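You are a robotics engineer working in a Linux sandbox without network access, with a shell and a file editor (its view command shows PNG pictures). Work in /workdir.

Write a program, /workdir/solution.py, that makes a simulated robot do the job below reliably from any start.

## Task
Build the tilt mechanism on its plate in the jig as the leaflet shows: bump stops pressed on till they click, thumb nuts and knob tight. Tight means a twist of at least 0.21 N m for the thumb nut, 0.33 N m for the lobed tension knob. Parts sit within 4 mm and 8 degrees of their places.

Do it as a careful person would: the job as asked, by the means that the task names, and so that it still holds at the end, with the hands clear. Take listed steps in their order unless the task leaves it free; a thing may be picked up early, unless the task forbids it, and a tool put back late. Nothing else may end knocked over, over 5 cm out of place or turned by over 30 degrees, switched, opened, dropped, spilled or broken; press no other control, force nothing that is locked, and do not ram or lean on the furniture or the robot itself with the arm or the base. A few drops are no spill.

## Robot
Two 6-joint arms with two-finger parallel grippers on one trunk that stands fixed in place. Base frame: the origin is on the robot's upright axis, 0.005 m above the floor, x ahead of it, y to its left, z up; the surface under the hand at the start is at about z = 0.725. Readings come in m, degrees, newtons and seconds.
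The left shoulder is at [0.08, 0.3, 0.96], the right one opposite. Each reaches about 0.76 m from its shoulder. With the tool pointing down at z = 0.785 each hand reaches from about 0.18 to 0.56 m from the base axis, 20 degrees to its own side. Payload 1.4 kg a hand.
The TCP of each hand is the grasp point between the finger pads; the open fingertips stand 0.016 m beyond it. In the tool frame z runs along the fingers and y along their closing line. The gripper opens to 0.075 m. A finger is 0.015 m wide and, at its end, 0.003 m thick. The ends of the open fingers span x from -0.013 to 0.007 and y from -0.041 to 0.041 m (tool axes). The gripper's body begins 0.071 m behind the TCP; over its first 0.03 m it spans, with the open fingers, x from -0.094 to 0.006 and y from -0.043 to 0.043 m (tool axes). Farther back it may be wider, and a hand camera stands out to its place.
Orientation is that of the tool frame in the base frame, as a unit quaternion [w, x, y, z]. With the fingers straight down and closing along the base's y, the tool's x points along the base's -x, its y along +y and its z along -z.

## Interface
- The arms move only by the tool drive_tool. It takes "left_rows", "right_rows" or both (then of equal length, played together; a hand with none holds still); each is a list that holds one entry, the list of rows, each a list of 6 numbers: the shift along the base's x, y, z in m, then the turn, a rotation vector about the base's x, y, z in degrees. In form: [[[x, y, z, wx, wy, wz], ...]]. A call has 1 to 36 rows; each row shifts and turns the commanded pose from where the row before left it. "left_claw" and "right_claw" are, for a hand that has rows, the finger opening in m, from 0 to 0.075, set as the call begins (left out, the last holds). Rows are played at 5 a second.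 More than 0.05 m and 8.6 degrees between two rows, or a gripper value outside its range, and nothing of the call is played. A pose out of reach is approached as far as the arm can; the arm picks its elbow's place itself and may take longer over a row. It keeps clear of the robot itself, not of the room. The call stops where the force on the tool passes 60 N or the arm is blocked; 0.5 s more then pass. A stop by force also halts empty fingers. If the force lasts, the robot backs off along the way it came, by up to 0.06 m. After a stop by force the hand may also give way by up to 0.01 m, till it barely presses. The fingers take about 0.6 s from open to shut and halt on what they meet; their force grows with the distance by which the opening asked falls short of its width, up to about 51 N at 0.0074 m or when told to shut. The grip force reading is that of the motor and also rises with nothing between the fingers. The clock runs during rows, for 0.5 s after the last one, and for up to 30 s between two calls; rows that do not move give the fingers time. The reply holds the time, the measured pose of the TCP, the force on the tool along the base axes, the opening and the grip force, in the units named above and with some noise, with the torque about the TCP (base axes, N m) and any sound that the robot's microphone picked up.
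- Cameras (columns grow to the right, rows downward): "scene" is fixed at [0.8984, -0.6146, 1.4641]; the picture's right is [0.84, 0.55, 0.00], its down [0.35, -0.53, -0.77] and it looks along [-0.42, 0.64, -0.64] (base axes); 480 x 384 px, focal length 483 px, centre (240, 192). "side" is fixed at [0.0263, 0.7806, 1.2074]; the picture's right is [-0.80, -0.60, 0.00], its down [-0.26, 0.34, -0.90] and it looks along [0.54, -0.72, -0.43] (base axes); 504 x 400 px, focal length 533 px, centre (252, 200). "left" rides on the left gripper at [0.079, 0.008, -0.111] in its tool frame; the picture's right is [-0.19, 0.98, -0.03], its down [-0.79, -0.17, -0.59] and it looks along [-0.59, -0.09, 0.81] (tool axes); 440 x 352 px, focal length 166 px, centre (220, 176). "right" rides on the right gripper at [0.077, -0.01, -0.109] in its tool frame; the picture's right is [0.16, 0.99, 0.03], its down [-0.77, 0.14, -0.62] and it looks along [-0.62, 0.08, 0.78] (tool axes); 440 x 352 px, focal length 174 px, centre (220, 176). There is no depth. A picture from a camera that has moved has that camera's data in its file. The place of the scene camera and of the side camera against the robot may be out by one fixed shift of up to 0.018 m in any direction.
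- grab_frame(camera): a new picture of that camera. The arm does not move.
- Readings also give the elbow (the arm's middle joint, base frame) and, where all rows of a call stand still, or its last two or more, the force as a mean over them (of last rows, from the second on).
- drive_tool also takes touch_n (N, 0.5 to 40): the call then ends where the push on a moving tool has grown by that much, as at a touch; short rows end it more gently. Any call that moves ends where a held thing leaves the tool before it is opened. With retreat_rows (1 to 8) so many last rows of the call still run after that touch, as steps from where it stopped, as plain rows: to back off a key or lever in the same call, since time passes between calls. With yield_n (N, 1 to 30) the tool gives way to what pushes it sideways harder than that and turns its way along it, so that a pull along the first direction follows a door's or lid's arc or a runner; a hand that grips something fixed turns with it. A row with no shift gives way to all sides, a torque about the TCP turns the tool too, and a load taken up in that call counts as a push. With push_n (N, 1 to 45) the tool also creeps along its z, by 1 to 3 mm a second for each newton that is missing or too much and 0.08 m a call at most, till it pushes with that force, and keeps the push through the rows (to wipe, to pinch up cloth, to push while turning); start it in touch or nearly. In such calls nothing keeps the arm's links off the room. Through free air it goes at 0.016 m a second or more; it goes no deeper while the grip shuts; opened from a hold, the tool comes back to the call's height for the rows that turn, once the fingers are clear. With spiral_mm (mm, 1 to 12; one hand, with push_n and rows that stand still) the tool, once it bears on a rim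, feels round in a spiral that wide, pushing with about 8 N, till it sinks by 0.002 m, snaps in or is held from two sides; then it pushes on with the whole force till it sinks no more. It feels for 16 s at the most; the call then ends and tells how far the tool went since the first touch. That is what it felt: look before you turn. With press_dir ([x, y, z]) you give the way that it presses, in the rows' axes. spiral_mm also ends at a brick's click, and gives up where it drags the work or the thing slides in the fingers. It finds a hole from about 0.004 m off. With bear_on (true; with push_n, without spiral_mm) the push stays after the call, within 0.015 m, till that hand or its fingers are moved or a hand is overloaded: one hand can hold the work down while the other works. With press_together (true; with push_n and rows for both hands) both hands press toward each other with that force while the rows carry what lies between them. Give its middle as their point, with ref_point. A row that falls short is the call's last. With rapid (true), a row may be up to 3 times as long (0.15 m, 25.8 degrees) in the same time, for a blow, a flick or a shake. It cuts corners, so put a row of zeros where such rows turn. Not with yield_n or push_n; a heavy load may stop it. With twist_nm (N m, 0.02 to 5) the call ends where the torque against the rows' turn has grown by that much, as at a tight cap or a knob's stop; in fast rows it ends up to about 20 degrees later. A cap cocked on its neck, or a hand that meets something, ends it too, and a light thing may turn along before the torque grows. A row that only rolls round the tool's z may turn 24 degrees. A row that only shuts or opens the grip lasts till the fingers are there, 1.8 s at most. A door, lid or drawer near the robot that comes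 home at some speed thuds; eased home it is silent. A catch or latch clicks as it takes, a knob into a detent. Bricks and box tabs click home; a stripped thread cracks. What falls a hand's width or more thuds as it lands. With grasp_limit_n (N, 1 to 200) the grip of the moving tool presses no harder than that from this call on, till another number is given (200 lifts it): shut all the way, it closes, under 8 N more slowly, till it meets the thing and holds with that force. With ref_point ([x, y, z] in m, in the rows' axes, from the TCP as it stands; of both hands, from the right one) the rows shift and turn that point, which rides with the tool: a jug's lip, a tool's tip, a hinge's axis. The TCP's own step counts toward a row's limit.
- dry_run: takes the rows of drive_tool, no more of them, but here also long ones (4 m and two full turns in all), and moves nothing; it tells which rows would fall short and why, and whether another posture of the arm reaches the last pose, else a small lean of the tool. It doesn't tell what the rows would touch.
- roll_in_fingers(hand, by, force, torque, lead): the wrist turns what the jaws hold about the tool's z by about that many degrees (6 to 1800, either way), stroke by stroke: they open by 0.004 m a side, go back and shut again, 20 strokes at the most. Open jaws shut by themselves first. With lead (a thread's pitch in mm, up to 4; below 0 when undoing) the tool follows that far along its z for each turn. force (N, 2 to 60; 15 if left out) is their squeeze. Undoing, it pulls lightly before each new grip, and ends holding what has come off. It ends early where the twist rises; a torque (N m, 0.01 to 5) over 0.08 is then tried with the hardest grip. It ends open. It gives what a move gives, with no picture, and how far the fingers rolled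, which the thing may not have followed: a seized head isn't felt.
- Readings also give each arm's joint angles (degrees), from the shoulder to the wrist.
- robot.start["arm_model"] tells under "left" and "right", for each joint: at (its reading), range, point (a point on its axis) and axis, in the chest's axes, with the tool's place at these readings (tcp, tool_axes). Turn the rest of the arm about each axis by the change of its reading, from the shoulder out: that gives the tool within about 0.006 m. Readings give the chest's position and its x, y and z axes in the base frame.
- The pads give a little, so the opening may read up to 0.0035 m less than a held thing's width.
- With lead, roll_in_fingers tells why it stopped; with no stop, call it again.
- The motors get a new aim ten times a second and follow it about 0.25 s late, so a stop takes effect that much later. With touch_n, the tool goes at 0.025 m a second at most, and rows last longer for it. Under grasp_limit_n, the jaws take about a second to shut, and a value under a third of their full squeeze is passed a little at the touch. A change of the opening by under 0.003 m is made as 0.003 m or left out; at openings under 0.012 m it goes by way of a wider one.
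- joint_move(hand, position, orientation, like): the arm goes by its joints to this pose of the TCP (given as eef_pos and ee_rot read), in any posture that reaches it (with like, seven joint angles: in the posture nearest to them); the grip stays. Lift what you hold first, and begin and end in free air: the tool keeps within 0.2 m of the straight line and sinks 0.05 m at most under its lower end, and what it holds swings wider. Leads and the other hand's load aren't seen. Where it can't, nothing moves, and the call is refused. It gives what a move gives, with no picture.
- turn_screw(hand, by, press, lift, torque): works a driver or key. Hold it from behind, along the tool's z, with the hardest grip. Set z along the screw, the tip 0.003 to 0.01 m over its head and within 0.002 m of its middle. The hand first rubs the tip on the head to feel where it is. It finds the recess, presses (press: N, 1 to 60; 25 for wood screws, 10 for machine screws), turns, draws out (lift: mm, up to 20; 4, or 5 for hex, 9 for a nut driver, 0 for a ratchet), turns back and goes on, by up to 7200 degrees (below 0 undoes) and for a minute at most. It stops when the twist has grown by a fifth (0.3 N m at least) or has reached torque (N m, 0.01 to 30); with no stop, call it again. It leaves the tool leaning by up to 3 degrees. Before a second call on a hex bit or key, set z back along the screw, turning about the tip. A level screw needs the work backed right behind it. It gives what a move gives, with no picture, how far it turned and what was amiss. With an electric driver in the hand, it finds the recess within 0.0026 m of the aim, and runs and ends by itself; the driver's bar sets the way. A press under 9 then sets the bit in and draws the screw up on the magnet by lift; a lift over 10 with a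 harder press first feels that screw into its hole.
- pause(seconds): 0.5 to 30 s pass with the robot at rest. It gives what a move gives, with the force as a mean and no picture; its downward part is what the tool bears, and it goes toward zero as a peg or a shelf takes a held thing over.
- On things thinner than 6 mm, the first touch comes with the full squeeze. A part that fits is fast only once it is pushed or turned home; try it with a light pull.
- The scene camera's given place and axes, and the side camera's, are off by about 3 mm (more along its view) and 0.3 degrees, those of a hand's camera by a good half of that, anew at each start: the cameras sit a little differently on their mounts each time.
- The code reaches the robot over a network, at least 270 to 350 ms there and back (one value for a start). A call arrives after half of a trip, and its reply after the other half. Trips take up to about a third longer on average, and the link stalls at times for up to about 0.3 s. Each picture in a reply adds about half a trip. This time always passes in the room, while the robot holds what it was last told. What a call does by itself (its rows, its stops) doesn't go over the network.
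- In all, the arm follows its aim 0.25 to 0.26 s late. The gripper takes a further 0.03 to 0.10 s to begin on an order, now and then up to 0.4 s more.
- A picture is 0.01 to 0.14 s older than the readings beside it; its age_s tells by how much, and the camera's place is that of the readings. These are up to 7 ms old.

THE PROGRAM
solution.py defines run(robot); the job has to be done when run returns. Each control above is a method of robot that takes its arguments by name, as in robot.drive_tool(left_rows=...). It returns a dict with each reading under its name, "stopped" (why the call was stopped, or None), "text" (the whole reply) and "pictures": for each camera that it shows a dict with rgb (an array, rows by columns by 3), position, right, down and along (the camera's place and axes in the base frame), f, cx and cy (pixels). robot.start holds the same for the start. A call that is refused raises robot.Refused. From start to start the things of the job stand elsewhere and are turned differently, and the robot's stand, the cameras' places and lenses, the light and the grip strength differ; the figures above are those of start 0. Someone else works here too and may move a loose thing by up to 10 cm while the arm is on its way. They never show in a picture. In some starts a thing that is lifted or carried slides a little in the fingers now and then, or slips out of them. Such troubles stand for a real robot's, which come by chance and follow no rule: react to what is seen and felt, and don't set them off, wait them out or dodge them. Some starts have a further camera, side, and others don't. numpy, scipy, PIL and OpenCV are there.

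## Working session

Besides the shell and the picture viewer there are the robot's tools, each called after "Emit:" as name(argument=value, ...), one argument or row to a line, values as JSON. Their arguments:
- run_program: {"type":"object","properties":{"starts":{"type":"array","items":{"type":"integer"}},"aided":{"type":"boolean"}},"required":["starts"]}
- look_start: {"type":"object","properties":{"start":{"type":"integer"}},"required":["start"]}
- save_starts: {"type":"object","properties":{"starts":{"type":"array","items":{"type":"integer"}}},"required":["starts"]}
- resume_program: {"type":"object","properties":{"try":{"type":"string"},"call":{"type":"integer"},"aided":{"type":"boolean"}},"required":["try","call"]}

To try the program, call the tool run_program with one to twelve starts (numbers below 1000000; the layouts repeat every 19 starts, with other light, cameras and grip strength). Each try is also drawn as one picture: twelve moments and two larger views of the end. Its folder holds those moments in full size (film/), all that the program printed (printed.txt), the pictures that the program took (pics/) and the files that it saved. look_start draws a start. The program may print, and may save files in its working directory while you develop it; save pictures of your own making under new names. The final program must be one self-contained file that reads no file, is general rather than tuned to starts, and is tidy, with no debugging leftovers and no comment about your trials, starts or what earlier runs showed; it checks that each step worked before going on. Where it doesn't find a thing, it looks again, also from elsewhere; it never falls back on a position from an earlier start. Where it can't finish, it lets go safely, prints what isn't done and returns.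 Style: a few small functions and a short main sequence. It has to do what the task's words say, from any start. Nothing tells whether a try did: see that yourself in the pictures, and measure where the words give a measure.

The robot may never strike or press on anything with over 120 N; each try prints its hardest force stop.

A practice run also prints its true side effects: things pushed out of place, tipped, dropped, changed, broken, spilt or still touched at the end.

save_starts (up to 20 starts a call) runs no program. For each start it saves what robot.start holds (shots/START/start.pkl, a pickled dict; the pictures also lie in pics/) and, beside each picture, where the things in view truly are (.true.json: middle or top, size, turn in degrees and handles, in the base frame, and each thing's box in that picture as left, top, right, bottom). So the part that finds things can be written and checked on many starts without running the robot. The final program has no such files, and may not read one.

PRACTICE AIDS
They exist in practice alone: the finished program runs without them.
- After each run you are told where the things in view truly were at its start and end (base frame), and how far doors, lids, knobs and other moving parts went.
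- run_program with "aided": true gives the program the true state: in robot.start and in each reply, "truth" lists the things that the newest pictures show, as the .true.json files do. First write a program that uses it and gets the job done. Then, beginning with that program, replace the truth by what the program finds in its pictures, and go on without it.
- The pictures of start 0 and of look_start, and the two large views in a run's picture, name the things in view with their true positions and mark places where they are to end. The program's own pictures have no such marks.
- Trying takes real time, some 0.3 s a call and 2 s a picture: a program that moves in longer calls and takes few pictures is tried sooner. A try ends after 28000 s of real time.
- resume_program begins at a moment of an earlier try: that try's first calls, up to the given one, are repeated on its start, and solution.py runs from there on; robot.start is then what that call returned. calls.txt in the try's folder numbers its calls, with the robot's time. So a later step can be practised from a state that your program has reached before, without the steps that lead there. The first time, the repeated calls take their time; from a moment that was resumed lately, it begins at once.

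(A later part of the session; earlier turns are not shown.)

```bash
cd /workdir && cat src/a_geometry.py src/b_belief.py src/c_view.py
```

```text
"""Build the tilt mechanism in its jig with two arms and their hand cameras.

Lengths are in mm and angles in degrees. A pose is a 4 x 4 matrix in the base frame.
"""
import cv2
import numpy as np
from scipy.ndimage import gaussian_filter1d
from scipy.spatial.transform import Rotation

inv, norm = np.linalg.inv, np.linalg.norm
X, Y, Z = np.eye(3)


class Failed(Exception):
    """A step did not work."""


# ---------------------------------------------------------------- poses

def shift(vector):
    vector = np.asarray(vector, float)
    pose = np.tile(np.eye(4), vector.shape[:-1] + (1, 1))
    pose[..., :3, 3] = vector
    return pose


def turn(axis, angle=1.0):
    vector = np.asarray(angle, float)[..., None] * axis
    pose = shift(0 * vector)
    matrix = Rotation.from_rotvec(vector.reshape(-1, 3), degrees=True).as_matrix()
    pose[..., :3, :3] = matrix.reshape(vector.shape + (3,))
    return pose


def place_of(pose):
    return pose[..., :3, 3]


def turn_of(pose):
    return Rotation.from_matrix(pose[..., :3, :3]).as_rotvec(degrees=True)


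def scaled(pose, factor):
    """The same pose in another unit of length."""
    return shift((factor - 1) * place_of(pose)) @ pose


def carry(pose, points):
    """Points given in a pose's own frame, as seen from outside it."""
    points = np.asarray(points, float)
    if pose.ndim == 2:
        return points @ pose[:3, :3].T + pose[:3, 3]
    return points @ np.swapaxes(pose[..., :3, :3], -1, -2) + pose[..., None, :3, 3]


def nudge(step):
    """The pose of a shift and a rotation vector, given as six numbers."""
    return shift(step[:3]) @ turn(np.asarray(step[3:], float))


def step_between(start, end):
    """The shift and the rotation vector, in base axes, from one pose to another."""
    return np.concatenate([place_of(end) - place_of(start), turn_of(end @ inv(start))], -1)


def stepped(pose, step):
    """The pose after such a step."""
    return shift(place_of(pose)) @ nudge(step) @ shift(-place_of(pose)) @ pose


def unit(vector):
    return vector / (norm(vector, axis=-1, keepdims=True) + 1e-12)


def heading_of(vector):
    return np.degrees(np.arctan2(vector[..., 1], vector[..., 0]))


def tool_pose(place, heading, lean):
    """Fingers down, swung forward by lean; their closing line lies level, across the heading."""
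    return shift(place) @ turn(Z, heading) @ turn(Y, 180 - np.asarray(lean))


# ---------------------------------------------------------------- the arm

SHOULDER = {"left": np.array([60., 300, 960]), "right": np.array([60., -300, 960])}
JOINT_AXES = np.array([Z, Y, Y, Y, X, Z])
LINKS = np.array([[20., 0, 0], [0, 0, 264], [-60, 0, 245], [0, 0, 74], [0, 0, 0], [44, 0, 167]])
JOINT_LOW, JOINT_HIGH = np.array([[-120, -88, 22, -88, -88, -118], [120, 118, 175, 88, 88, 118]])


def link_poses(side, angles, base=np.eye(4), stretch=np.zeros(6)):
    """The pose at the end of each link; the last one is the tool's."""
    poses = [shift(SHOULDER[side]) @ base]
    for link in turn(JOINT_AXES, angles) @ shift(LINKS + stretch[:, None] * Z):
        poses.append(poses[-1] @ link)
    return np.array(poses[1:])


def joint_angles(side, pose):
    """Inverse kinematics of one or many poses; out of reach, the elbow comes out straight."""
    wrist = place_of(pose @ shift(-LINKS[5])) - SHOULDER[side]
    swing = heading_of(wrist)
    axes = (turn(Z, -swing) @ pose)[..., :3, :3]
    pitch = (np.arctan2(axes[..., 0, 2], axes[..., 2, 2]) + 0.5) % (2 * np.pi) - 0.5
    bend = -np.arcsin(np.clip(axes[..., 1, 2], -1, 1))
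    roll = np.arctan2(axes[..., 1, 0], axes[..., 1, 1])
    out = norm(wrist[..., :2], axis=-1) - LINKS[0, 0] - LINKS[3, 2] * np.sin(pitch)
    up = wrist[..., 2] - LINKS[3, 2] * np.cos(pitch)
    upper, fore = norm(LINKS[1]), norm(LINKS[2])
    elbow = np.arccos(np.clip((out ** 2 + up ** 2 - upper ** 2 - fore ** 2) / (2 * upper * fore), -1, 1))
    lift = np.arctan2(out, up) - np.arctan2(fore * np.sin(elbow), upper + fore * np.cos(elbow))
    elbow = elbow + np.arctan2(-LINKS[2, 0], LINKS[2, 2])
    return np.degrees(np.stack([np.radians(swing), lift, elbow, pitch - lift - elbow, bend, roll], -1))


def gravity_torques(side, angles):
    """Rough load on each joint in N m, which is what makes the arm sag."""
    poses = link_poses(side, angles)
    ends = place_of(poses)
    centres = np.array([(ends[0] + ends[1]) / 2, (ends[1] + ends[2]) / 2, ends[3], ends[3] + 70 * poses[5, :3, 2]])
    weights, borne_by = np.array([12, 12, 5, 8]), np.array([1, 2, 3, 5])
    torques = np.zeros(6)
    for joint in range(1, 6):
        moment = (weights * (borne_by >= joint)) @ (centres - ends[joint - 1]) / 1000
        torques[joint] = np.cross(Z, moment) @ poses[joint - 1, :3, :3] @ JOINT_AXES[joint]
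    return torques
from a_geometry import *
# ---------------------------------------------------------------- what the robot believes

class Belief:
    """Kalman filter over the jig's pose and size and over the errors of both arms' readings.

    The work is described in the jig's frame: origin under the plate's middle on the board's top,
    lengths as designed. The state is the jig's x, y, z, heading and size, then ARM_DOUBT for each arm.
    """
    ARM_DOUBT = np.array([
        [3, 3, 3, 0.3, 0.9, 0.3],  # the shoulder's pose
        [1.5, 1.5, 1.5, 2.5, 2.5, 2.5],  # joint offsets
        [0, 0.1, 0.06, 0.4, 0.4, 0],  # sag for each N m
        [0, 2.5, 2.5, 1, 0, 1],  # link lengths
        [1.5, 1.5, 2.2, 0.17, 0.17, 0.17],  # the camera's seat
        [0.12, 0.1, 0.1, 0.08, 0.1, 0.1]])  # play
    ARM = {"left": 5, "right": 41}

    def __init__(self):
        self.mean = np.r_[520, 0, 740, 0, 0.95, np.zeros(72)]
        self.cover = np.diag(np.r_[20, 20, 10, 4, 0.03, self.ARM_DOUBT.ravel(), self.ARM_DOUBT.ravel()] ** 2)

    @property
    def size(self):
        return self.mean[4]

    def to_base(self, pose):
        return shift(self.mean[:3]) @ turn(Z, self.mean[3]) @ scaled(pose, self.size)

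    def to_jig(self, pose):
        return scaled(turn(Z, -self.mean[3]) @ shift(-self.mean[:3]) @ pose, 1 / self.size)

    def errors(self, side):
        return self.mean[self.ARM[side]:][:36].reshape(6, 6)

    def tool(self, side, reading):
        """Where in the jig's frame a tool is that reads this pose."""
        base, offset, sag, stretch, _, play = self.errors(side)
        angles = joint_angles(side, reading)
        bent = link_poses(side, angles + offset + sag * gravity_torques(side, angles) + play, nudge(base), stretch)
        return self.to_jig(bent[-1] @ inv(link_poses(side, angles)[-1]) @ reading)

    def reading(self, side, pose):
        """What the tool reads when it is at this pose in the jig's frame."""
        reading = wanted = self.to_base(pose)
        for _ in range(4):
            reading = reading @ inv(self.to_base(self.tool(side, reading))) @ wanted
        return reading

    def seat(self, side, mount):
        """The camera's pose on its tool."""
        return scaled(mount @ nudge(self.errors(side)[4]), 1 / self.size)

    def expect(self, side, reading, mount):
        """The camera's pose in the jig's frame, and how it changes with the state."""
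        pose, slope = self.tool(side, reading) @ self.seat(side, mount), np.zeros((6, len(self.mean)))
        for i in np.r_[0:5, self.ARM[side] + np.flatnonzero(self.ARM_DOUBT)]:
            self.mean[i] += 1e-4
            slope[:, i] = step_between(pose, self.tool(side, reading) @ self.seat(side, mount)) / 1e-4
            self.mean[i] -= 1e-4
        return pose, slope

    def gain(self, slope, weight):
        return self.cover @ slope.T @ inv(np.eye(len(slope)) + weight @ slope @ self.cover @ slope.T) @ weight

    def narrow(self, gain, slope):
        self.cover = self.cover - gain @ slope @ self.cover
        self.cover = (self.cover + self.cover.T) / 2

    def learn(self, side, reading, mount, seen, weight):
        """Take in a camera pose found in a picture; weight is the picture's information on it."""
        prior = self.mean.copy()
        for _ in range(4):
            pose, slope = self.expect(side, reading, mount)
            miss, gain = step_between(pose, seen), self.gain(slope, weight)
            self.mean = prior + gain @ (miss + slope @ (self.mean - prior))
            if norm(miss) < 4:
                break
        self.narrow(gain, slope)

    def learn_seat(self, side, mount, miss, weight):
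        """Take in how far from their place the fingers show in the hand's own picture."""
        slope = np.zeros((3, len(self.mean)))
        slope[:, self.ARM[side] + 24:][:, :3] = -mount[:3, :3]
        gain = self.gain(slope, weight)
        self.mean = self.mean + gain @ miss
        self.narrow(gain, slope)

    def moved(self, side, change):
        """The play of each joint is forgotten as far as the arm has moved."""
        play = np.arange(30, 36) + self.ARM[side]
        keep = np.ones(len(self.mean))
        keep[play] = np.exp(-0.1 - (np.abs(change) + np.abs(change).mean()) / 10)
        self.mean = self.mean * keep
        self.cover = self.cover * np.outer(keep, keep)
        self.cover[play, play] += (1 - keep[play] ** 2) * self.ARM_DOUBT[5] ** 2

    def doubt_jig(self, amount):
        """The jig lies loose on the table and may have slid by about this much."""
        self.cover[[0, 1, 3], [0, 1, 3]] += (amount * np.array([1, 1, 0.25])) ** 2
from b_belief import *
# ---------------------------------------------------------------- pictures and the jig in them

PLATE_TOP, TABLE = 4, -12
BOARD = np.array([(180., -400), (180, 400), (-120, 400), (-120, -400)])
PLATE = np.array([(85., -120), (85, -92), (56, -60), (56, 20), (85, 46.3), (85, 120)])
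PLATE = np.r_[PLATE, PLATE[::-1] * [-1, 1]]
PLATE_EDGES = {1: (.08, .92), 2: (.04, .96), 3: (.08, .92), 4: (.04, .36), 5: (.06, .18), 11: (.06, .18)}


def camera_pose(picture):
    pose = shift(1000 * np.array(picture["position"]))
    axes = np.array([picture["right"], picture["down"], picture["along"]]).T
    pose[:3, :3] = Rotation.from_matrix(axes).as_matrix()
    return pose


class View:
    """A picture with its camera's pose in the jig's frame; free marks what the hand doesn't hide."""

    def __init__(self, picture, pose):
        self.rgb = np.asarray(picture["rgb"], np.float32)
        self.focal, self.centre = picture["f"], np.array([picture["cx"], picture["cy"]]) - 0.5
        self.pose = pose
        self.free = np.pad(np.ones(np.subtract(self.rgb.shape[:2], 4), np.uint8), 2)

    def depth(self, points):
        return (points - place_of(self.pose)) @ self.pose[:3, 2]

    def project(self, points):
        local = (points - place_of(self.pose)) @ self.pose[:3, :3]
        return self.focal * local[..., :2] / np.maximum(local[..., 2:], 1) + self.centre

    def hide(self, corners):
        hull = cv2.convexHull(self.project(corners).clip(-4000, 4000).round().astype(np.int32))
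        cv2.fillConvexPoly(self.free, hull, 0)
        cv2.polylines(self.free, [hull], True, 0, 3)

    def shows(self, pixels):
        return sample(self.free, pixels, cv2.INTER_NEAREST) > 0

    def across(self, points, outward, along):
        """The unit normals in the picture of edges that run through these points."""
        pixels = self.project(points)
        normals = unit(self.project(points + along) - pixels)[..., ::-1] * [1, -1]
        return normals * np.sign(np.sum((self.project(points + outward) - pixels) * normals, -1))[..., None]

    def slopes(self, points, normals):
        """How many pixels each edge moves along its normal for a mm that its point moves."""
        local = (points - place_of(self.pose)) @ self.pose[:3, :3]
        back = -np.sum(normals * local[:, :2], 1) / local[:, 2]
        return (np.c_[normals, back] * self.focal / local[:, 2:]) @ self.pose[:3, :3].T


def sample(image, pixels, method=cv2.INTER_LINEAR):
    """The image's values at an array of pixel places."""
    flat = np.asarray(pixels, np.float32).reshape(-1, 2).clip(-4000, 4000)
    grid = np.resize(flat, (len(flat) // 256 + 1, 256, 2))
    values = cv2.remap(image, grid, None, method, borderMode=cv2.BORDER_REPLICATE)
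    return values.reshape((-1,) + image.shape[2:])[:len(flat)].reshape(pixels.shape[:-1] + image.shape[2:])


def woodness(rgb):
    red, blue = rgb[..., 0], rgb[..., 2]
    return np.clip(5 * (red - blue) / (red + blue + 40), 0, 1)


def edge_profiles(image, pixels, normals, reach):
    """Offsets along the normals, and the height of the image's step at each of them."""
    pitch, blur = (0.5, 0.8) if reach < 6 else (1.0, 2.5)
    offsets = np.arange(-reach - 3 * blur, reach + 3 * blur + 0.01, pitch)
    line = pixels[:, None] + normals[:, None] * offsets[:, None]
    aside = (normals[:, ::-1] * [1, -1])[:, None]
    values = sum(sample(image, line + k * aside, cv2.INTER_CUBIC) for k in (-1, 0, 1)) / 3
    return offsets, gaussian_filter1d(values, blur / pitch, axis=1, order=1) * 2.5 * blur / pitch


def strongest(offsets, steps, reach):
    """The offset and height of each profile's best step; the height is 0 where it has no peak."""
    best = np.where(np.abs(offsets) <= reach, steps * (1 - 0.3 * (offsets / reach) ** 2), -np.inf).argmax(1)
    before, peak, after = (steps[np.arange(len(best)), best + k] for k in (-1, 0, 1))
    between = np.clip(0.5 * (before - after) / np.minimum(before - 2 * peak + after, -1e-9), -1, 1)
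    return offsets[best] + between * (offsets[1] - offsets[0]), peak * (peak >= np.maximum(before, after))


def jig_outline():
    """Points on the plate's and the board's outline: place, direction, and the height of the edge's foot."""
    pieces = [(BOARD[i], BOARD[(i + 1) % 4], (.01, .99), 0, -10.6, 8) for i in range(4)]
    for i, span in PLATE_EDGES.items():
        a, b = PLATE[i], PLATE[(i + 1) % 12]
        pieces += [(a, b, span, PLATE_TOP, 0, 3), (b * [-1, 1], a * [-1, 1], 1 - np.array(span), PLATE_TOP, 0, 3)]
    rows = [[*(a + t * (b - a)), top, *unit(b - a), 0, foot] for a, b, span, top, foot, gap in pieces
            for t in np.linspace(*span, int(norm(b - a) * abs(span[1] - span[0]) / gap) + 1)]
    return np.split(np.array(rows), [3, 6], axis=1)


JIG_OUTLINE = jig_outline()


def jig_edges(view, reach):
    """The outline's points that show as edges: the points, the pixels found and their normals."""
    points, along, foot = JIG_OUTLINE
    outward, on_plate = np.cross(along, Z), points[:, 2] > 0
    facing = np.sum((place_of(view.pose) - points) * outward, 1) > 0
    points = np.where(facing[:, None], np.c_[points[:, :2], foot], points)
    pixels, normals = view.project(points), view.across(points, outward, along)
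    keep = view.shows(pixels) & (view.depth(points) > 30)
    points, pixels, normals, on_plate = points[keep], pixels[keep], normals[keep], on_plate[keep]
    if len(points) < 10:
        return points, pixels, normals
    red, blue = view.rgb[..., 0], view.rgb[..., 2]
    layers = np.dstack([red / 100, (blue - red) / 50]) if reach < 6 else woodness(view.rgb)[..., None] * np.float32([1, -1])
    offsets, steps = edge_profiles(layers, pixels, normals, reach)
    offsets, heights = strongest(offsets, np.where(on_plate[:, None], steps[..., 0], steps[..., 1]), reach)
    good = heights > 0.25
    return points[good], (pixels + normals * (offsets + 0.18)[:, None])[good], normals[good]


def track_jig(view, cover):
    """Move the view's pose till the jig's outline lies on its edges.

    Returns the picture's information on that pose and how many points agree.
    """
    expected, weight, agree = view.pose, np.zeros((6, 6)), 0
    doubt = np.sqrt(np.trace(cover[:3, :3]) + 9 * np.trace(cover[3:, 3:]))
    for reach in [r for r in (40, 30, 20, 12, 8) if r < 4 * doubt] + [5, 3, 2.5]:
        points, found, normals = jig_edges(view, reach)
        if len(points) < 10:
            return np.zeros((6, 6)), 0
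        spread = max(reach / 6, 0.4)
        for _ in range(4):
            miss = np.sum((view.project(points) - found) * normals, 1)
            slopes = view.slopes(points, normals)
            slopes = np.c_[-slopes, np.radians(np.cross(slopes, points - place_of(view.pose)))]
            trust = 0.5 / (spread ** 2 + miss ** 2)
            weight = slopes.T @ (slopes * trust[:, None])
            pull = slopes.T @ (trust * miss) + inv(cover) @ step_between(expected, view.pose)
            view.pose = stepped(view.pose, -np.linalg.solve(weight + inv(cover), pull))
        agree = np.sum(np.abs(miss) < 0.7)
    return weight, agree


def plan_points(xs, ys, height):
    """A level grid of points: rows run along x, columns along y."""
    return np.stack(np.broadcast_arrays(xs[:, None], ys[None, :], float(height)), -1)


def search_jig(view, reach):
    """Where the jig's pattern of wood fits best, as a pose in the frame that the view now has."""
    xs, ys = np.arange(-200 - reach, 261 + reach, 4.), np.arange(-480 - reach, 481 + reach, 4.)
    points = plan_points(xs, ys, 0)
    pixels = view.project(points)
    wood = (sample(woodness(view.rgb), pixels) - 0.4) * (view.shows(pixels) & (view.depth(points) > 30))
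    fits = []
    for heading in np.arange(-24, 25, 2.):
        pattern = np.full((116, 241), -0.5, np.float32)
        for outline, value in ((BOARD, 1), (PLATE, -3)):
            corners = (outline @ turn(Z, heading)[:2, :2].T + [200, 480]) / 4
            cv2.fillPoly(pattern, [corners[:, ::-1].round().astype(np.int32)], value)
        _, score, _, (column, row) = cv2.minMaxLoc(cv2.matchTemplate(np.float32(wood), pattern, cv2.TM_CCORR))
        fits.append((score, 4 * row - reach, 4 * column - reach, heading))
    _, x, y, heading = max(fits)
    return shift([x, y, 0]) @ turn(Z, heading)
```

```bash
cd /workdir && cat src/d_shape.py src/e_parts.py src/f_hand.py
```

```text
from c_view import *
# ---------------------------------------------------------------- shapes, and fitting them to pictures

def circle(count=24):
    return carry(turn(Z, np.arange(count) * 360 / count), [X / 2])[:, 0, :2]


def loft(outline, *levels):
    """A solid as a stack of counter-clockwise rings: the outline at each scale and height."""
    return np.array([np.c_[scale * np.array(outline), np.full(len(outline), z)] for scale, z in levels])


def drum(diameter, low, high, x=0, y=0):
    return loft(circle(12 if diameter < 10 else 24), (diameter, low), (diameter, high)) + [x, y, 0]


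def block(xs, ys, zs):
    return loft([(xs[0], ys[0]), (xs[1], ys[0]), (xs[1], ys[1]), (xs[0], ys[1])], (1, zs[0]), (1, zs[1]))


def rod(*levels):
    return carry(turn(Y, 90), loft(circle(), *levels))


def edges_of(solid, hole):
    """Rows of a point on an edge, its direction, the normals of its two faces, its length and whether it is sharp."""
    runs = np.roll(solid, -1, 1) - solid
    up = unit(np.cross(solid[0], runs[0]).sum(0)) + 0 * solid[:1]
    sides = unit(np.cross(runs[:-1], np.diff(solid, axis=0)))
    faces = np.r_[-up, up][:len(solid)] if hole else np.r_[-up, sides, up]
    edges = [(solid, runs, faces, faces)] if hole else [
        (solid, runs, faces[1:], faces[:-1]), (solid[:-1], np.diff(solid, axis=0), np.roll(sides, 1, 1), sides)]
    rows = []
    for start, run, first, second in np.concatenate([np.stack(edge, -2).reshape(-1, 4, 3) for edge in edges]):
        count = int(norm(run) / min(3.5 + norm(run) / 25, 10)) + 1
        if hole or np.cross(first, second) @ run > 1e-6:
            rows += [np.r_[start + (k + 0.5) / count * run, unit(run), first, second, norm(run) / count,
                           hole or first @ second < 0.6] for k in range(count)]
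    return rows


class Shape:
    """Solids and the holes through them."""

    def __init__(self, solids, holes=()):
        self.solids, self.corners = solids, np.concatenate([solid.reshape(-1, 3) for solid in solids])
        rows = np.array(sum([edges_of(s, False) for s in solids] + [edges_of(h, True) for h in holes], []))
        self.points, self.along, self.first, self.second = np.split(rows[:, :12], 4, axis=1)
        self.length, self.sharp = rows[:, 12], rows[:, 13] > 0

    def edges(self, poses, view):
        """The edge points that face a view: whose pose they are, their places, normals in the picture, lengths in pixels."""
        sight = carry(inv(poses), [place_of(view.pose)]) - self.points
        first, second = np.sum(sight * self.first, -1) > 0, np.sum(sight * self.second, -1) > 0
        owner, index = np.nonzero((first != second) | (first & self.sharp))
        points, along = (np.einsum("nij,nj->ni", poses[owner, :3, :3], local[index]) for local in (self.points, self.along))
        points += place_of(poses)[owner]
        run = view.project(points + along) - view.project(points)
        return owner, points, unit(run)[:, ::-1] * [1, -1], norm(run, axis=1) * self.length[index]


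def find_edges(shape, pose, view, reach):
    """The shape's edge points with the pixels found for them, their normals and weights."""
    _, points, normals, length = shape.edges(pose[None], view)
    pixels = view.project(points)
    keep = view.shows(pixels) & (view.depth(points) > 30)
    points, normals, pixels, weights = points[keep], normals[keep], pixels[keep], (np.minimum(length, 3) / 3)[keep]
    if not keep.any():
        return points, pixels, normals, weights, weights
    offsets, steps = edge_profiles(view.rgb, pixels, normals, reach)
    offsets, heights = strongest(offsets, norm(steps, axis=-1), reach)
    return points, pixels + normals * offsets[:, None], normals, weights, heights ** 2 / (heights ** 2 + 25 ** 2)


def fit_shape(shape, pose, views, cover, reaches=(3, 2, 1.5, 1.5), expected=None):
    """Move a shape onto its edges in the views; cover tells how far it may be from where it is expected.

    Returns the pose, the pictures' information on it and the share of edges that were found.
    """
    expected = pose if expected is None else expected
    for reach in reaches:
        found = [(view, *find_edges(shape, pose, view, reach)) for view in views]
        start, spread = pose, max(reach / 4, 0.4)
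        for _ in range(3):
            weight, pull, agree, total = np.zeros((6, 6)), inv(cover) @ step_between(expected, pose), 0, 1e-9
            for view, points, pixels, normals, share, clear in found:
                points = carry(pose @ inv(start), points)
                miss = np.sum((view.project(points) - pixels) * normals, 1)
                slopes = view.slopes(points, normals)
                slopes = np.c_[slopes, np.radians(np.cross(points - place_of(pose), slopes))]
                trust = share * clear / (spread ** 2 + miss ** 2)
                weight += slopes.T @ (slopes * trust[:, None])
                pull += slopes.T @ (trust * miss)
                agree, total = agree + np.sum(share * clear * (np.abs(miss) < 0.8)), total + share.sum()
            pose = stepped(pose, -np.linalg.solve(weight + inv(cover), pull))
    return pose, weight, agree / total
from d_shape import *
# ---------------------------------------------------------------- the jig and the parts

STUDS = [(28, 88), (-28, 88), (28, -80), (-28, -80)]
LONG_STUD = (0, -32)
FIXTURES = [
    loft(BOARD, (1, TABLE), (1, 0)), loft(PLATE, (1, 0), (1, PLATE_TOP)), drum(8, 0, 99, *LONG_STUD), drum(6, 0, 15, 0, 32),
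    *[drum(6, 0, 47, *stud) for stud in STUDS],
    *[drum(6, 0, 14, x, -32) for x in (-30, 30)],
    *[block((x - 10, x + 10), (-12, 20), (0, 10)) for x in (-30, 30)],
    *[block((x - 2, x + 2), (46, 66), (0, 28)) for x in (-30, 70)],
    *[block((-50, 50), (y - 7, y + 7), (0, 6)) for y in (-127, 127)],
    *[block((x - 7, x + 7), (y - 12, y + 12), (0, 6)) for x in (-92, 92) for y in (-104, 90)],
    *[drum(6, 0, 12, 75, y) for y in (175, 220, 265, 310)],
    *[drum(16, 0, 12, x, y) for x, y in ((20, 215), (92, -170), (92, -235), (95, -310))],
    *[block((x - 3, x + 3), (y - 11, y + 11), (0, 24)) for x, y in ((-68, 296), (-11, 296), (-50, 365), (60, 365))],
    *[block((-45, 45), (y - 15, y + 15), (0, 12)) for y in (-205, -335)]]

def spins(count, span=360):
    return turn(Z, np.arange(count) * span / count)


SPINS, HALF_TURNS, ON_SIDE, ON_HEAD = spins(24), spins(2), turn(Y, 90), turn(Y, 180)
# Colours against the table's: the least and most of ln(red / green), ln(green / blue) and ln(brightness).
RED = [(0.5, 0.1, -1.5), (1.5, 3, 0.3)]
BRASS = [(0.1, 0.45, -2), (0.55, 3, 0.6)]
BLUE = [(-1.5, -1, -1.8), (0.05, -0.15, 0)]
WHITE = [(-0.05, -0.07, -0.55), (0.11, 0.15, 0.7)]
BLACK = [(-0.15, -0.15, -2.5), (0.2, 0.25, -0.75)]
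SLATE = [(-0.12, -0.16, -1.2), (0.04, 0.02, -0.2)]
MIRROR = [(-0.06, -0.08, -1.2), (0.28, 0.45, 0.15)]


class Kind:
    """A kind of part, standing upright on its origin.

    Each grip is a closing line (None: any line across z), the point for the pads' middle and the width there.
    Its twins are the poses in which it works the same, its rests those in which it can lie on level ground.
    """

    def __init__(self, name, count, colour, shape, grips, twins, rests):
        self.name, self.count, self.colour, self.shape, self.grips = name, count, np.array(colour), shape, grips
        self.twins, self.round = twins, len(twins) >= len(SPINS)
        self.middle = (shape.corners.min(0) + shape.corners.max(0)) / 2
        self.rests = self.set_down(np.concatenate(rests))

    def set_down(self, poses):
        """These poses, shifted so that the part's middle is over the origin and its lowest point at zero height."""
        poses = shift(-carry(poses, [self.middle])[:, 0]) @ poses
        return shift(-carry(poses, self.shape.corners)[..., 2].min(1)[:, None] * Z) @ poses


def tube(name, count, colour, width, height, bore, grip_height):
    """A round part that works either way up."""
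    return Kind(name, count, colour, Shape([drum(width, 0, height)], [drum(bore, 0, height)]),
                [(None, grip_height * Z, width), (Z, height / 2 * Z, height)],
                np.r_[SPINS, SPINS @ shift(height * Z) @ ON_HEAD], [SPINS[:1], spins(12, 180) @ ON_SIDE])


SADDLE = [(-12, 0), (12, 0), (12, 22), (7.3, 22), (5.3, 19), (5.3, 11), (-5.3, 11), (-5.3, 19), (-7.3, 22), (-12, 22)]
LOBES = circle(36) * (45.5 + 3.2 * np.cos(np.arange(36) * np.pi / 3))[:, None]

STOP = Kind("bump stop", 2, RED, Shape([loft(circle(), (16, 0), (16, 18), (11, 21))], [drum(6.5, 0, 21)[:1]]),
            [(None, 12 * Z, 16), (Z, 10.5 * Z, 21)], SPINS, [[np.eye(4), ON_HEAD], SPINS @ ON_SIDE])
BUSH = Kind("saddle bush", 2, WHITE, Shape([carry(turn(Z, 90) @ turn(X, 90), loft(SADDLE, (1, -6), (1, 6)))]),
            [(Y, 15 * Z, 24), (X, 15 * Z, 12), (Z, 11 * Z, 22)], HALF_TURNS,
            [spins(12, 180), spins(12, 180) @ ON_HEAD, SPINS @ ON_SIDE, SPINS @ turn(X, 90)])
PIN = Kind("pivot pin", 1, MIRROR,
           Shape([rod((14, -42.5), (14, -38.5), (10, -38.5), (10, 38.5), (14, 38.5), (14, 42.5))]),
           [(Y, 1 * Z, 10)], HALF_TURNS, [spins(36, 180)])
SMALL_SPRING = tube("small spring", 1, BRASS, 13, 15, 8, 11)
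LEVER = Kind("height lever rod", 1, MIRROR,
             Shape([rod((8, -45), (8, -39), (13, -39), (13, -35), (8, -35), (8, -24.5), (13, -24.5), (13, -20.5), (8, -20.5), (8, 110)),
                    block((-7, 7), (-34, -4), (-1.5, 1.5)), block((110, 142), (-11, 11), (-4, 4))]),
             [(Y, np.array([40, 0, 1.]), 8)], SPINS[:1], [spins(144)])
SLEEVE = tube("spacer sleeve", 4, MIRROR, 14, 30, 7, 18)
COVER = Kind("mechanism cover", 1, SLATE,
             Shape([block((-42.5, 42.5), (-100, 100), (0, 4)), drum(40, 4, 30, 0, 23)],
                   [drum(7.5, 0, 4, x, y - 4) for x, y in STUDS] + [drum(9.5, 0, 4, 0, -36), drum(30, 4, 30, 0, 23)]),
             [(None, np.array([0, 23, 17.]), 40)], SPINS[:1], [spins(144)])
NUT = tube("thumb nut", 4, BRASS, 22, 13, 6.5, 9)
TENSION_SPRING = tube("tension spring", 1, BLUE, 23, 40, 14, 24)
DISC = tube("thrust disc", 1, WHITE, 32, 8, 9, 6)
KNOB = Kind("tension knob", 1, BLACK, Shape([loft(LOBES, (0.5, 0), (0.5, 10), (1, 10), (1, 30), (0.88, 34))]),
            [(turn(Z, angle)[:3, 0], 20 * Z, 44) for angle in (30, 90, 150)], spins(6), [spins(5, 60), spins(5, 60) @ ON_HEAD])
KINDS = [STOP, BUSH, PIN, SMALL_SPRING, LEVER, SLEEVE, COVER, NUT, TENSION_SPRING, DISC, KNOB]
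HOMES = {PIN: shift([-39, 296, 19.5]), LEVER: shift([-20, 365, 19.5]), DISC: shift([92, -235, 6])}


class Part:
    def __init__(self, kind, pose):
        self.kind, self.pose, self.fitted = kind, pose, False

    @property
    def middle(self):
        return carry(self.pose, self.kind.middle)

    @property
    def solids(self):
        return [carry(self.pose, solid) for solid in self.kind.shape.solids]


class Ground:
    """A map of the heights of the table, the jig and these parts, with a cell for each square mm."""
    CORNER = np.array([-450, -650])

    def __init__(self, parts=()):
        self.maps = {0: np.full((950, 1300), TABLE, np.float32)}
        for solid in sorted(FIXTURES + sum([part.solids for part in parts], []), key=lambda s: s[..., 2].max()):
            rings = (solid[..., :2] - self.CORNER)[..., ::-1].round().astype(np.int32)
            upright = np.ptp(rings, axis=0).max() < 1
            cv2.fillPoly(self.maps[0], [rings[0] if upright else cv2.convexHull(rings.reshape(-1, 2))], solid[..., 2].max())

    def height(self, points, margin=0):
        """The greatest height within the margin round each point."""
        if margin not in self.maps:
            self.maps[margin] = cv2.dilate(self.maps[0], cv2.getStructuringElement(cv2.MORPH_ELLIPSE, (2 * margin + 1,) * 2))
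        cells = (points[..., :2] - self.CORNER + 0.5).astype(int).clip(0, [949, 1299])
        return self.maps[margin][cells[..., 0], cells[..., 1]]

    def floor(self, points):
        """The height without what is too narrow to stand on."""
        if "floor" not in self.maps:
            self.maps["floor"] = cv2.morphologyEx(self.maps[0], cv2.MORPH_OPEN, np.ones((25, 25)))
        return self.height(points, "floor")

    def headroom(self, poses, points, margin):
        """How far each pose could sink before one of its points comes down on something."""
        points = carry(poses, points)
        return (points[..., 2] - self.height(points, margin)).min(-1)
from e_parts import *
# ---------------------------------------------------------------- the hands

def finger_solids(outline, gap):
    """A piece of both fingers, from its corners' x and z in the tool's frame and the thickness there."""
    x, z, thickness = np.array(outline, float).T
    finger = np.array([np.c_[x, 0 * x + gap / 2, z], np.c_[x, thickness + gap / 2, z]])
    return [finger, (finger * [1, -1, 1])[::-1]]


def fingers_shown(gap):
    """The fingers' ends as the hand's camera sees them, then their roots."""
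    return (finger_solids([(6, -25, 10.3), (-35.6, -25, 10.3), (-6.7, 15, 2.4), (6, 15, 2.4)], gap + 0.7)
            + finger_solids([(6, -70, 32), (-100, -70, 26), (-100, -52, 26), (-40, -22, 10), (6, -22, 10)], gap))


def skin(solid, pitch):
    """Points all over a solid with four corners to a ring."""
    counts = [int(norm(np.diff(solid.reshape(2, 4, 3)[:, [0, 1, 3, 2]].reshape(2, 2, 2, 3), axis=k), axis=-1).max() / pitch) + 2
              for k in range(3)]
    shares = np.stack(np.meshgrid(*[np.linspace(0, 1, count) for count in counts]), -1).reshape(-1, 3)
    a, b, c = shares[((shares == 0) | (shares == 1)).any(1)].T
    return np.einsum("in,jn,ijk->nk", [1 - a, a], [(1 - b) * (1 - c), (1 - b) * c, b * c, b * (1 - c)], solid)


def hand_points(gap, mount):
    """Points on the fingertips, and on the rest of the gripper and its camera, in the tool's frame."""
    tips = finger_solids([(6, -8, 7.5), (-29, -8, 7.5), (-6.5, 16, 3), (6, 16, 3)], gap)
    rest = (finger_solids([(6, -25, 11), (-45, -25, 11), (-29, -8, 7.5), (6, -8, 7.5)], gap)
            + finger_solids([(6, -62, 24), (-70, -44, 16), (-45, -25, 11), (6, -25, 11)], gap)
            + finger_solids([(-60, -66, 16), (-97, -66, 16), (-97, -54, 16), (-70, -44, 16)], gap)
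            + [block((-94, 6), (-44, 44), (-76, -70)), block((0, 75), (-9, 9), (-113, -106)),
               carry(mount, block((-12, 12), (-12, 12), (-12, 12)))])
    return np.concatenate([skin(s, 4) for s in tips]), np.concatenate([skin(s, 8) for s in rest])


class Hand:
    """One arm with its gripper and camera; it takes and gives poses in the jig's frame."""

    def __init__(self, robot, belief, side):
        self.robot, self.belief, self.side = robot, belief, side
        self.reading = None
        self.take(robot.start)
        self.aim = self.reading
        self.mount = inv(self.reading) @ camera_pose(robot.start["pictures"][side])
        self.part, self.hold, self.parked, self.outlines = None, None, False, {}

    def take(self, reply):
        before, self.reply = self.reading, reply
        w, x, y, z = self.read("ee_rot")
        self.reading = shift(1000 * self.read("eef_pos"))
        self.reading[:3, :3] = Rotation.from_quat([x, y, z, w]).as_matrix()
        if before is not None:
            self.belief.moved(self.side, joint_angles(self.side, self.reading) - joint_angles(self.side, before))

    def read(self, name):
        return np.array(self.reply[f"{self.side}_{name}"])

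    @property
    def pose(self):
        return self.belief.tool(self.side, self.reading)

    @property
    def gap(self):
        return 1000 * self.read("gripper_width") / self.belief.size

    def angles(self, poses):
        """The joint angles that reach these poses, near enough for planning."""
        return joint_angles(self.side, self.belief.to_base(poses)) - self.belief.errors(self.side)[1]

    def slack(self, poses):
        """How many degrees the joint that is nearest its limit has left."""
        angles = self.angles(poses)
        return np.minimum(angles - JOINT_LOW, JOINT_HIGH - angles).min(-1)

    def points(self, gap):
        gap = round(gap * self.belief.size)
        if gap not in self.outlines:
            self.outlines[gap] = hand_points(gap, self.mount)
        return [points / self.belief.size for points in self.outlines[gap]]

    def path(self, start, goal, speed):
        """Readings along a straight line, easing in and out, with the joints turning evenly."""
        first, last = joint_angles(self.side, np.array([start, goal]))
        swing = np.abs(np.add.reduceat(last - first, [0, 1, 4, 5])).sum()
        count = int(max(5 * norm(place_of(goal - start)) / speed, swing / 8, np.abs(last - first).max() / 7)) + 1
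        shares = np.cumsum(np.convolve(np.ones(count), np.ones(min(count, 3))))
        shares /= shares[-1]
        path = np.array([link_poses(self.side, first + t * (last - first))[-1] for t in shares])
        path[:, :3, 3] = place_of(start) + shares[:, None] * place_of(goal - start)
        return list(path)

    def follow(self, path, gap=None, **options):
        """Command these readings row by row, going on from the last aim; tells why it stopped, if it did."""
        if gap is not None:
            options[f"{self.side}_claw"] = float(np.clip(gap * self.belief.size / 1000, 0, 0.075))
        path = np.array([self.aim] + path)
        rows = step_between(path[:-1], path[1:]) * [1e-3, 1e-3, 1e-3, 1, 1, 1]
        for first in range(0, len(rows), 36):
            options[f"{self.side}_rows"] = [rows[first:first + 36].tolist()]
            self.take(self.robot.drive_tool(**options))
            if self.reply["stopped"]:
                break
        self.aim = self.reading if self.reply["stopped"] else path[-1]
        return self.reply["stopped"]

    def bear(self, *poses, speed=200, rest=0, **options):
        """Aim at these poses one after the other; the soft arm presses on what holds it back."""
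        path = [self.aim]
        for pose in poses:
            path += self.path(path[-1], self.belief.reading(self.side, pose), speed)
        return self.follow(path[1:] + path[-1:] * rest, **options)

    def move(self, *poses, **options):
        """Go through free air, making up for how far the arm now trails its aim."""
        self.aim = self.reading
        return self.bear(*poses, **options)

    def find_fingers(self, picture, mount):
        shape = Shape(fingers_shown(self.gap * self.belief.size)[:2])
        shape.sharp[:], shape.length[shape.points[:, 2] < -20] = False, 0
        view = View(picture, scaled(self.belief.seat(self.side, mount), self.belief.size))
        pose, weight, agree = fit_shape(shape, np.eye(4), [view], np.diag([3, 3, 3, .01, .01, .01]) ** 2, (6, 4, 3, 2, 1.5))
        if agree > 0.6:
            self.belief.learn_seat(self.side, mount, place_of(pose), weight[:3, :3] / 4)

    def look(self, fingers=False):
        """Take a picture and learn from the jig in it, and from the open fingers if told to."""
        picture = self.robot.grab_frame(camera=self.side)["pictures"][self.side]
        mount = inv(self.reading) @ camera_pose(picture)
        if fingers:
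            self.find_fingers(picture, mount)
        pose, slope = self.belief.expect(self.side, self.reading, mount)
        view = View(picture, pose)
        for solid in fingers_shown(self.gap * self.belief.size):
            view.hide(carry(self.pose, solid.reshape(-1, 3) / self.belief.size))
        weight, view.agree = track_jig(view, slope @ self.belief.cover @ slope.T)
        view.miss = step_between(pose, view.pose)
        if view.agree >= 25:
            self.belief.learn(self.side, self.reading, mount, view.pose, weight)
        view.tool = self.pose
        view.pose = view.tool @ self.belief.seat(self.side, mount)
        return view
```

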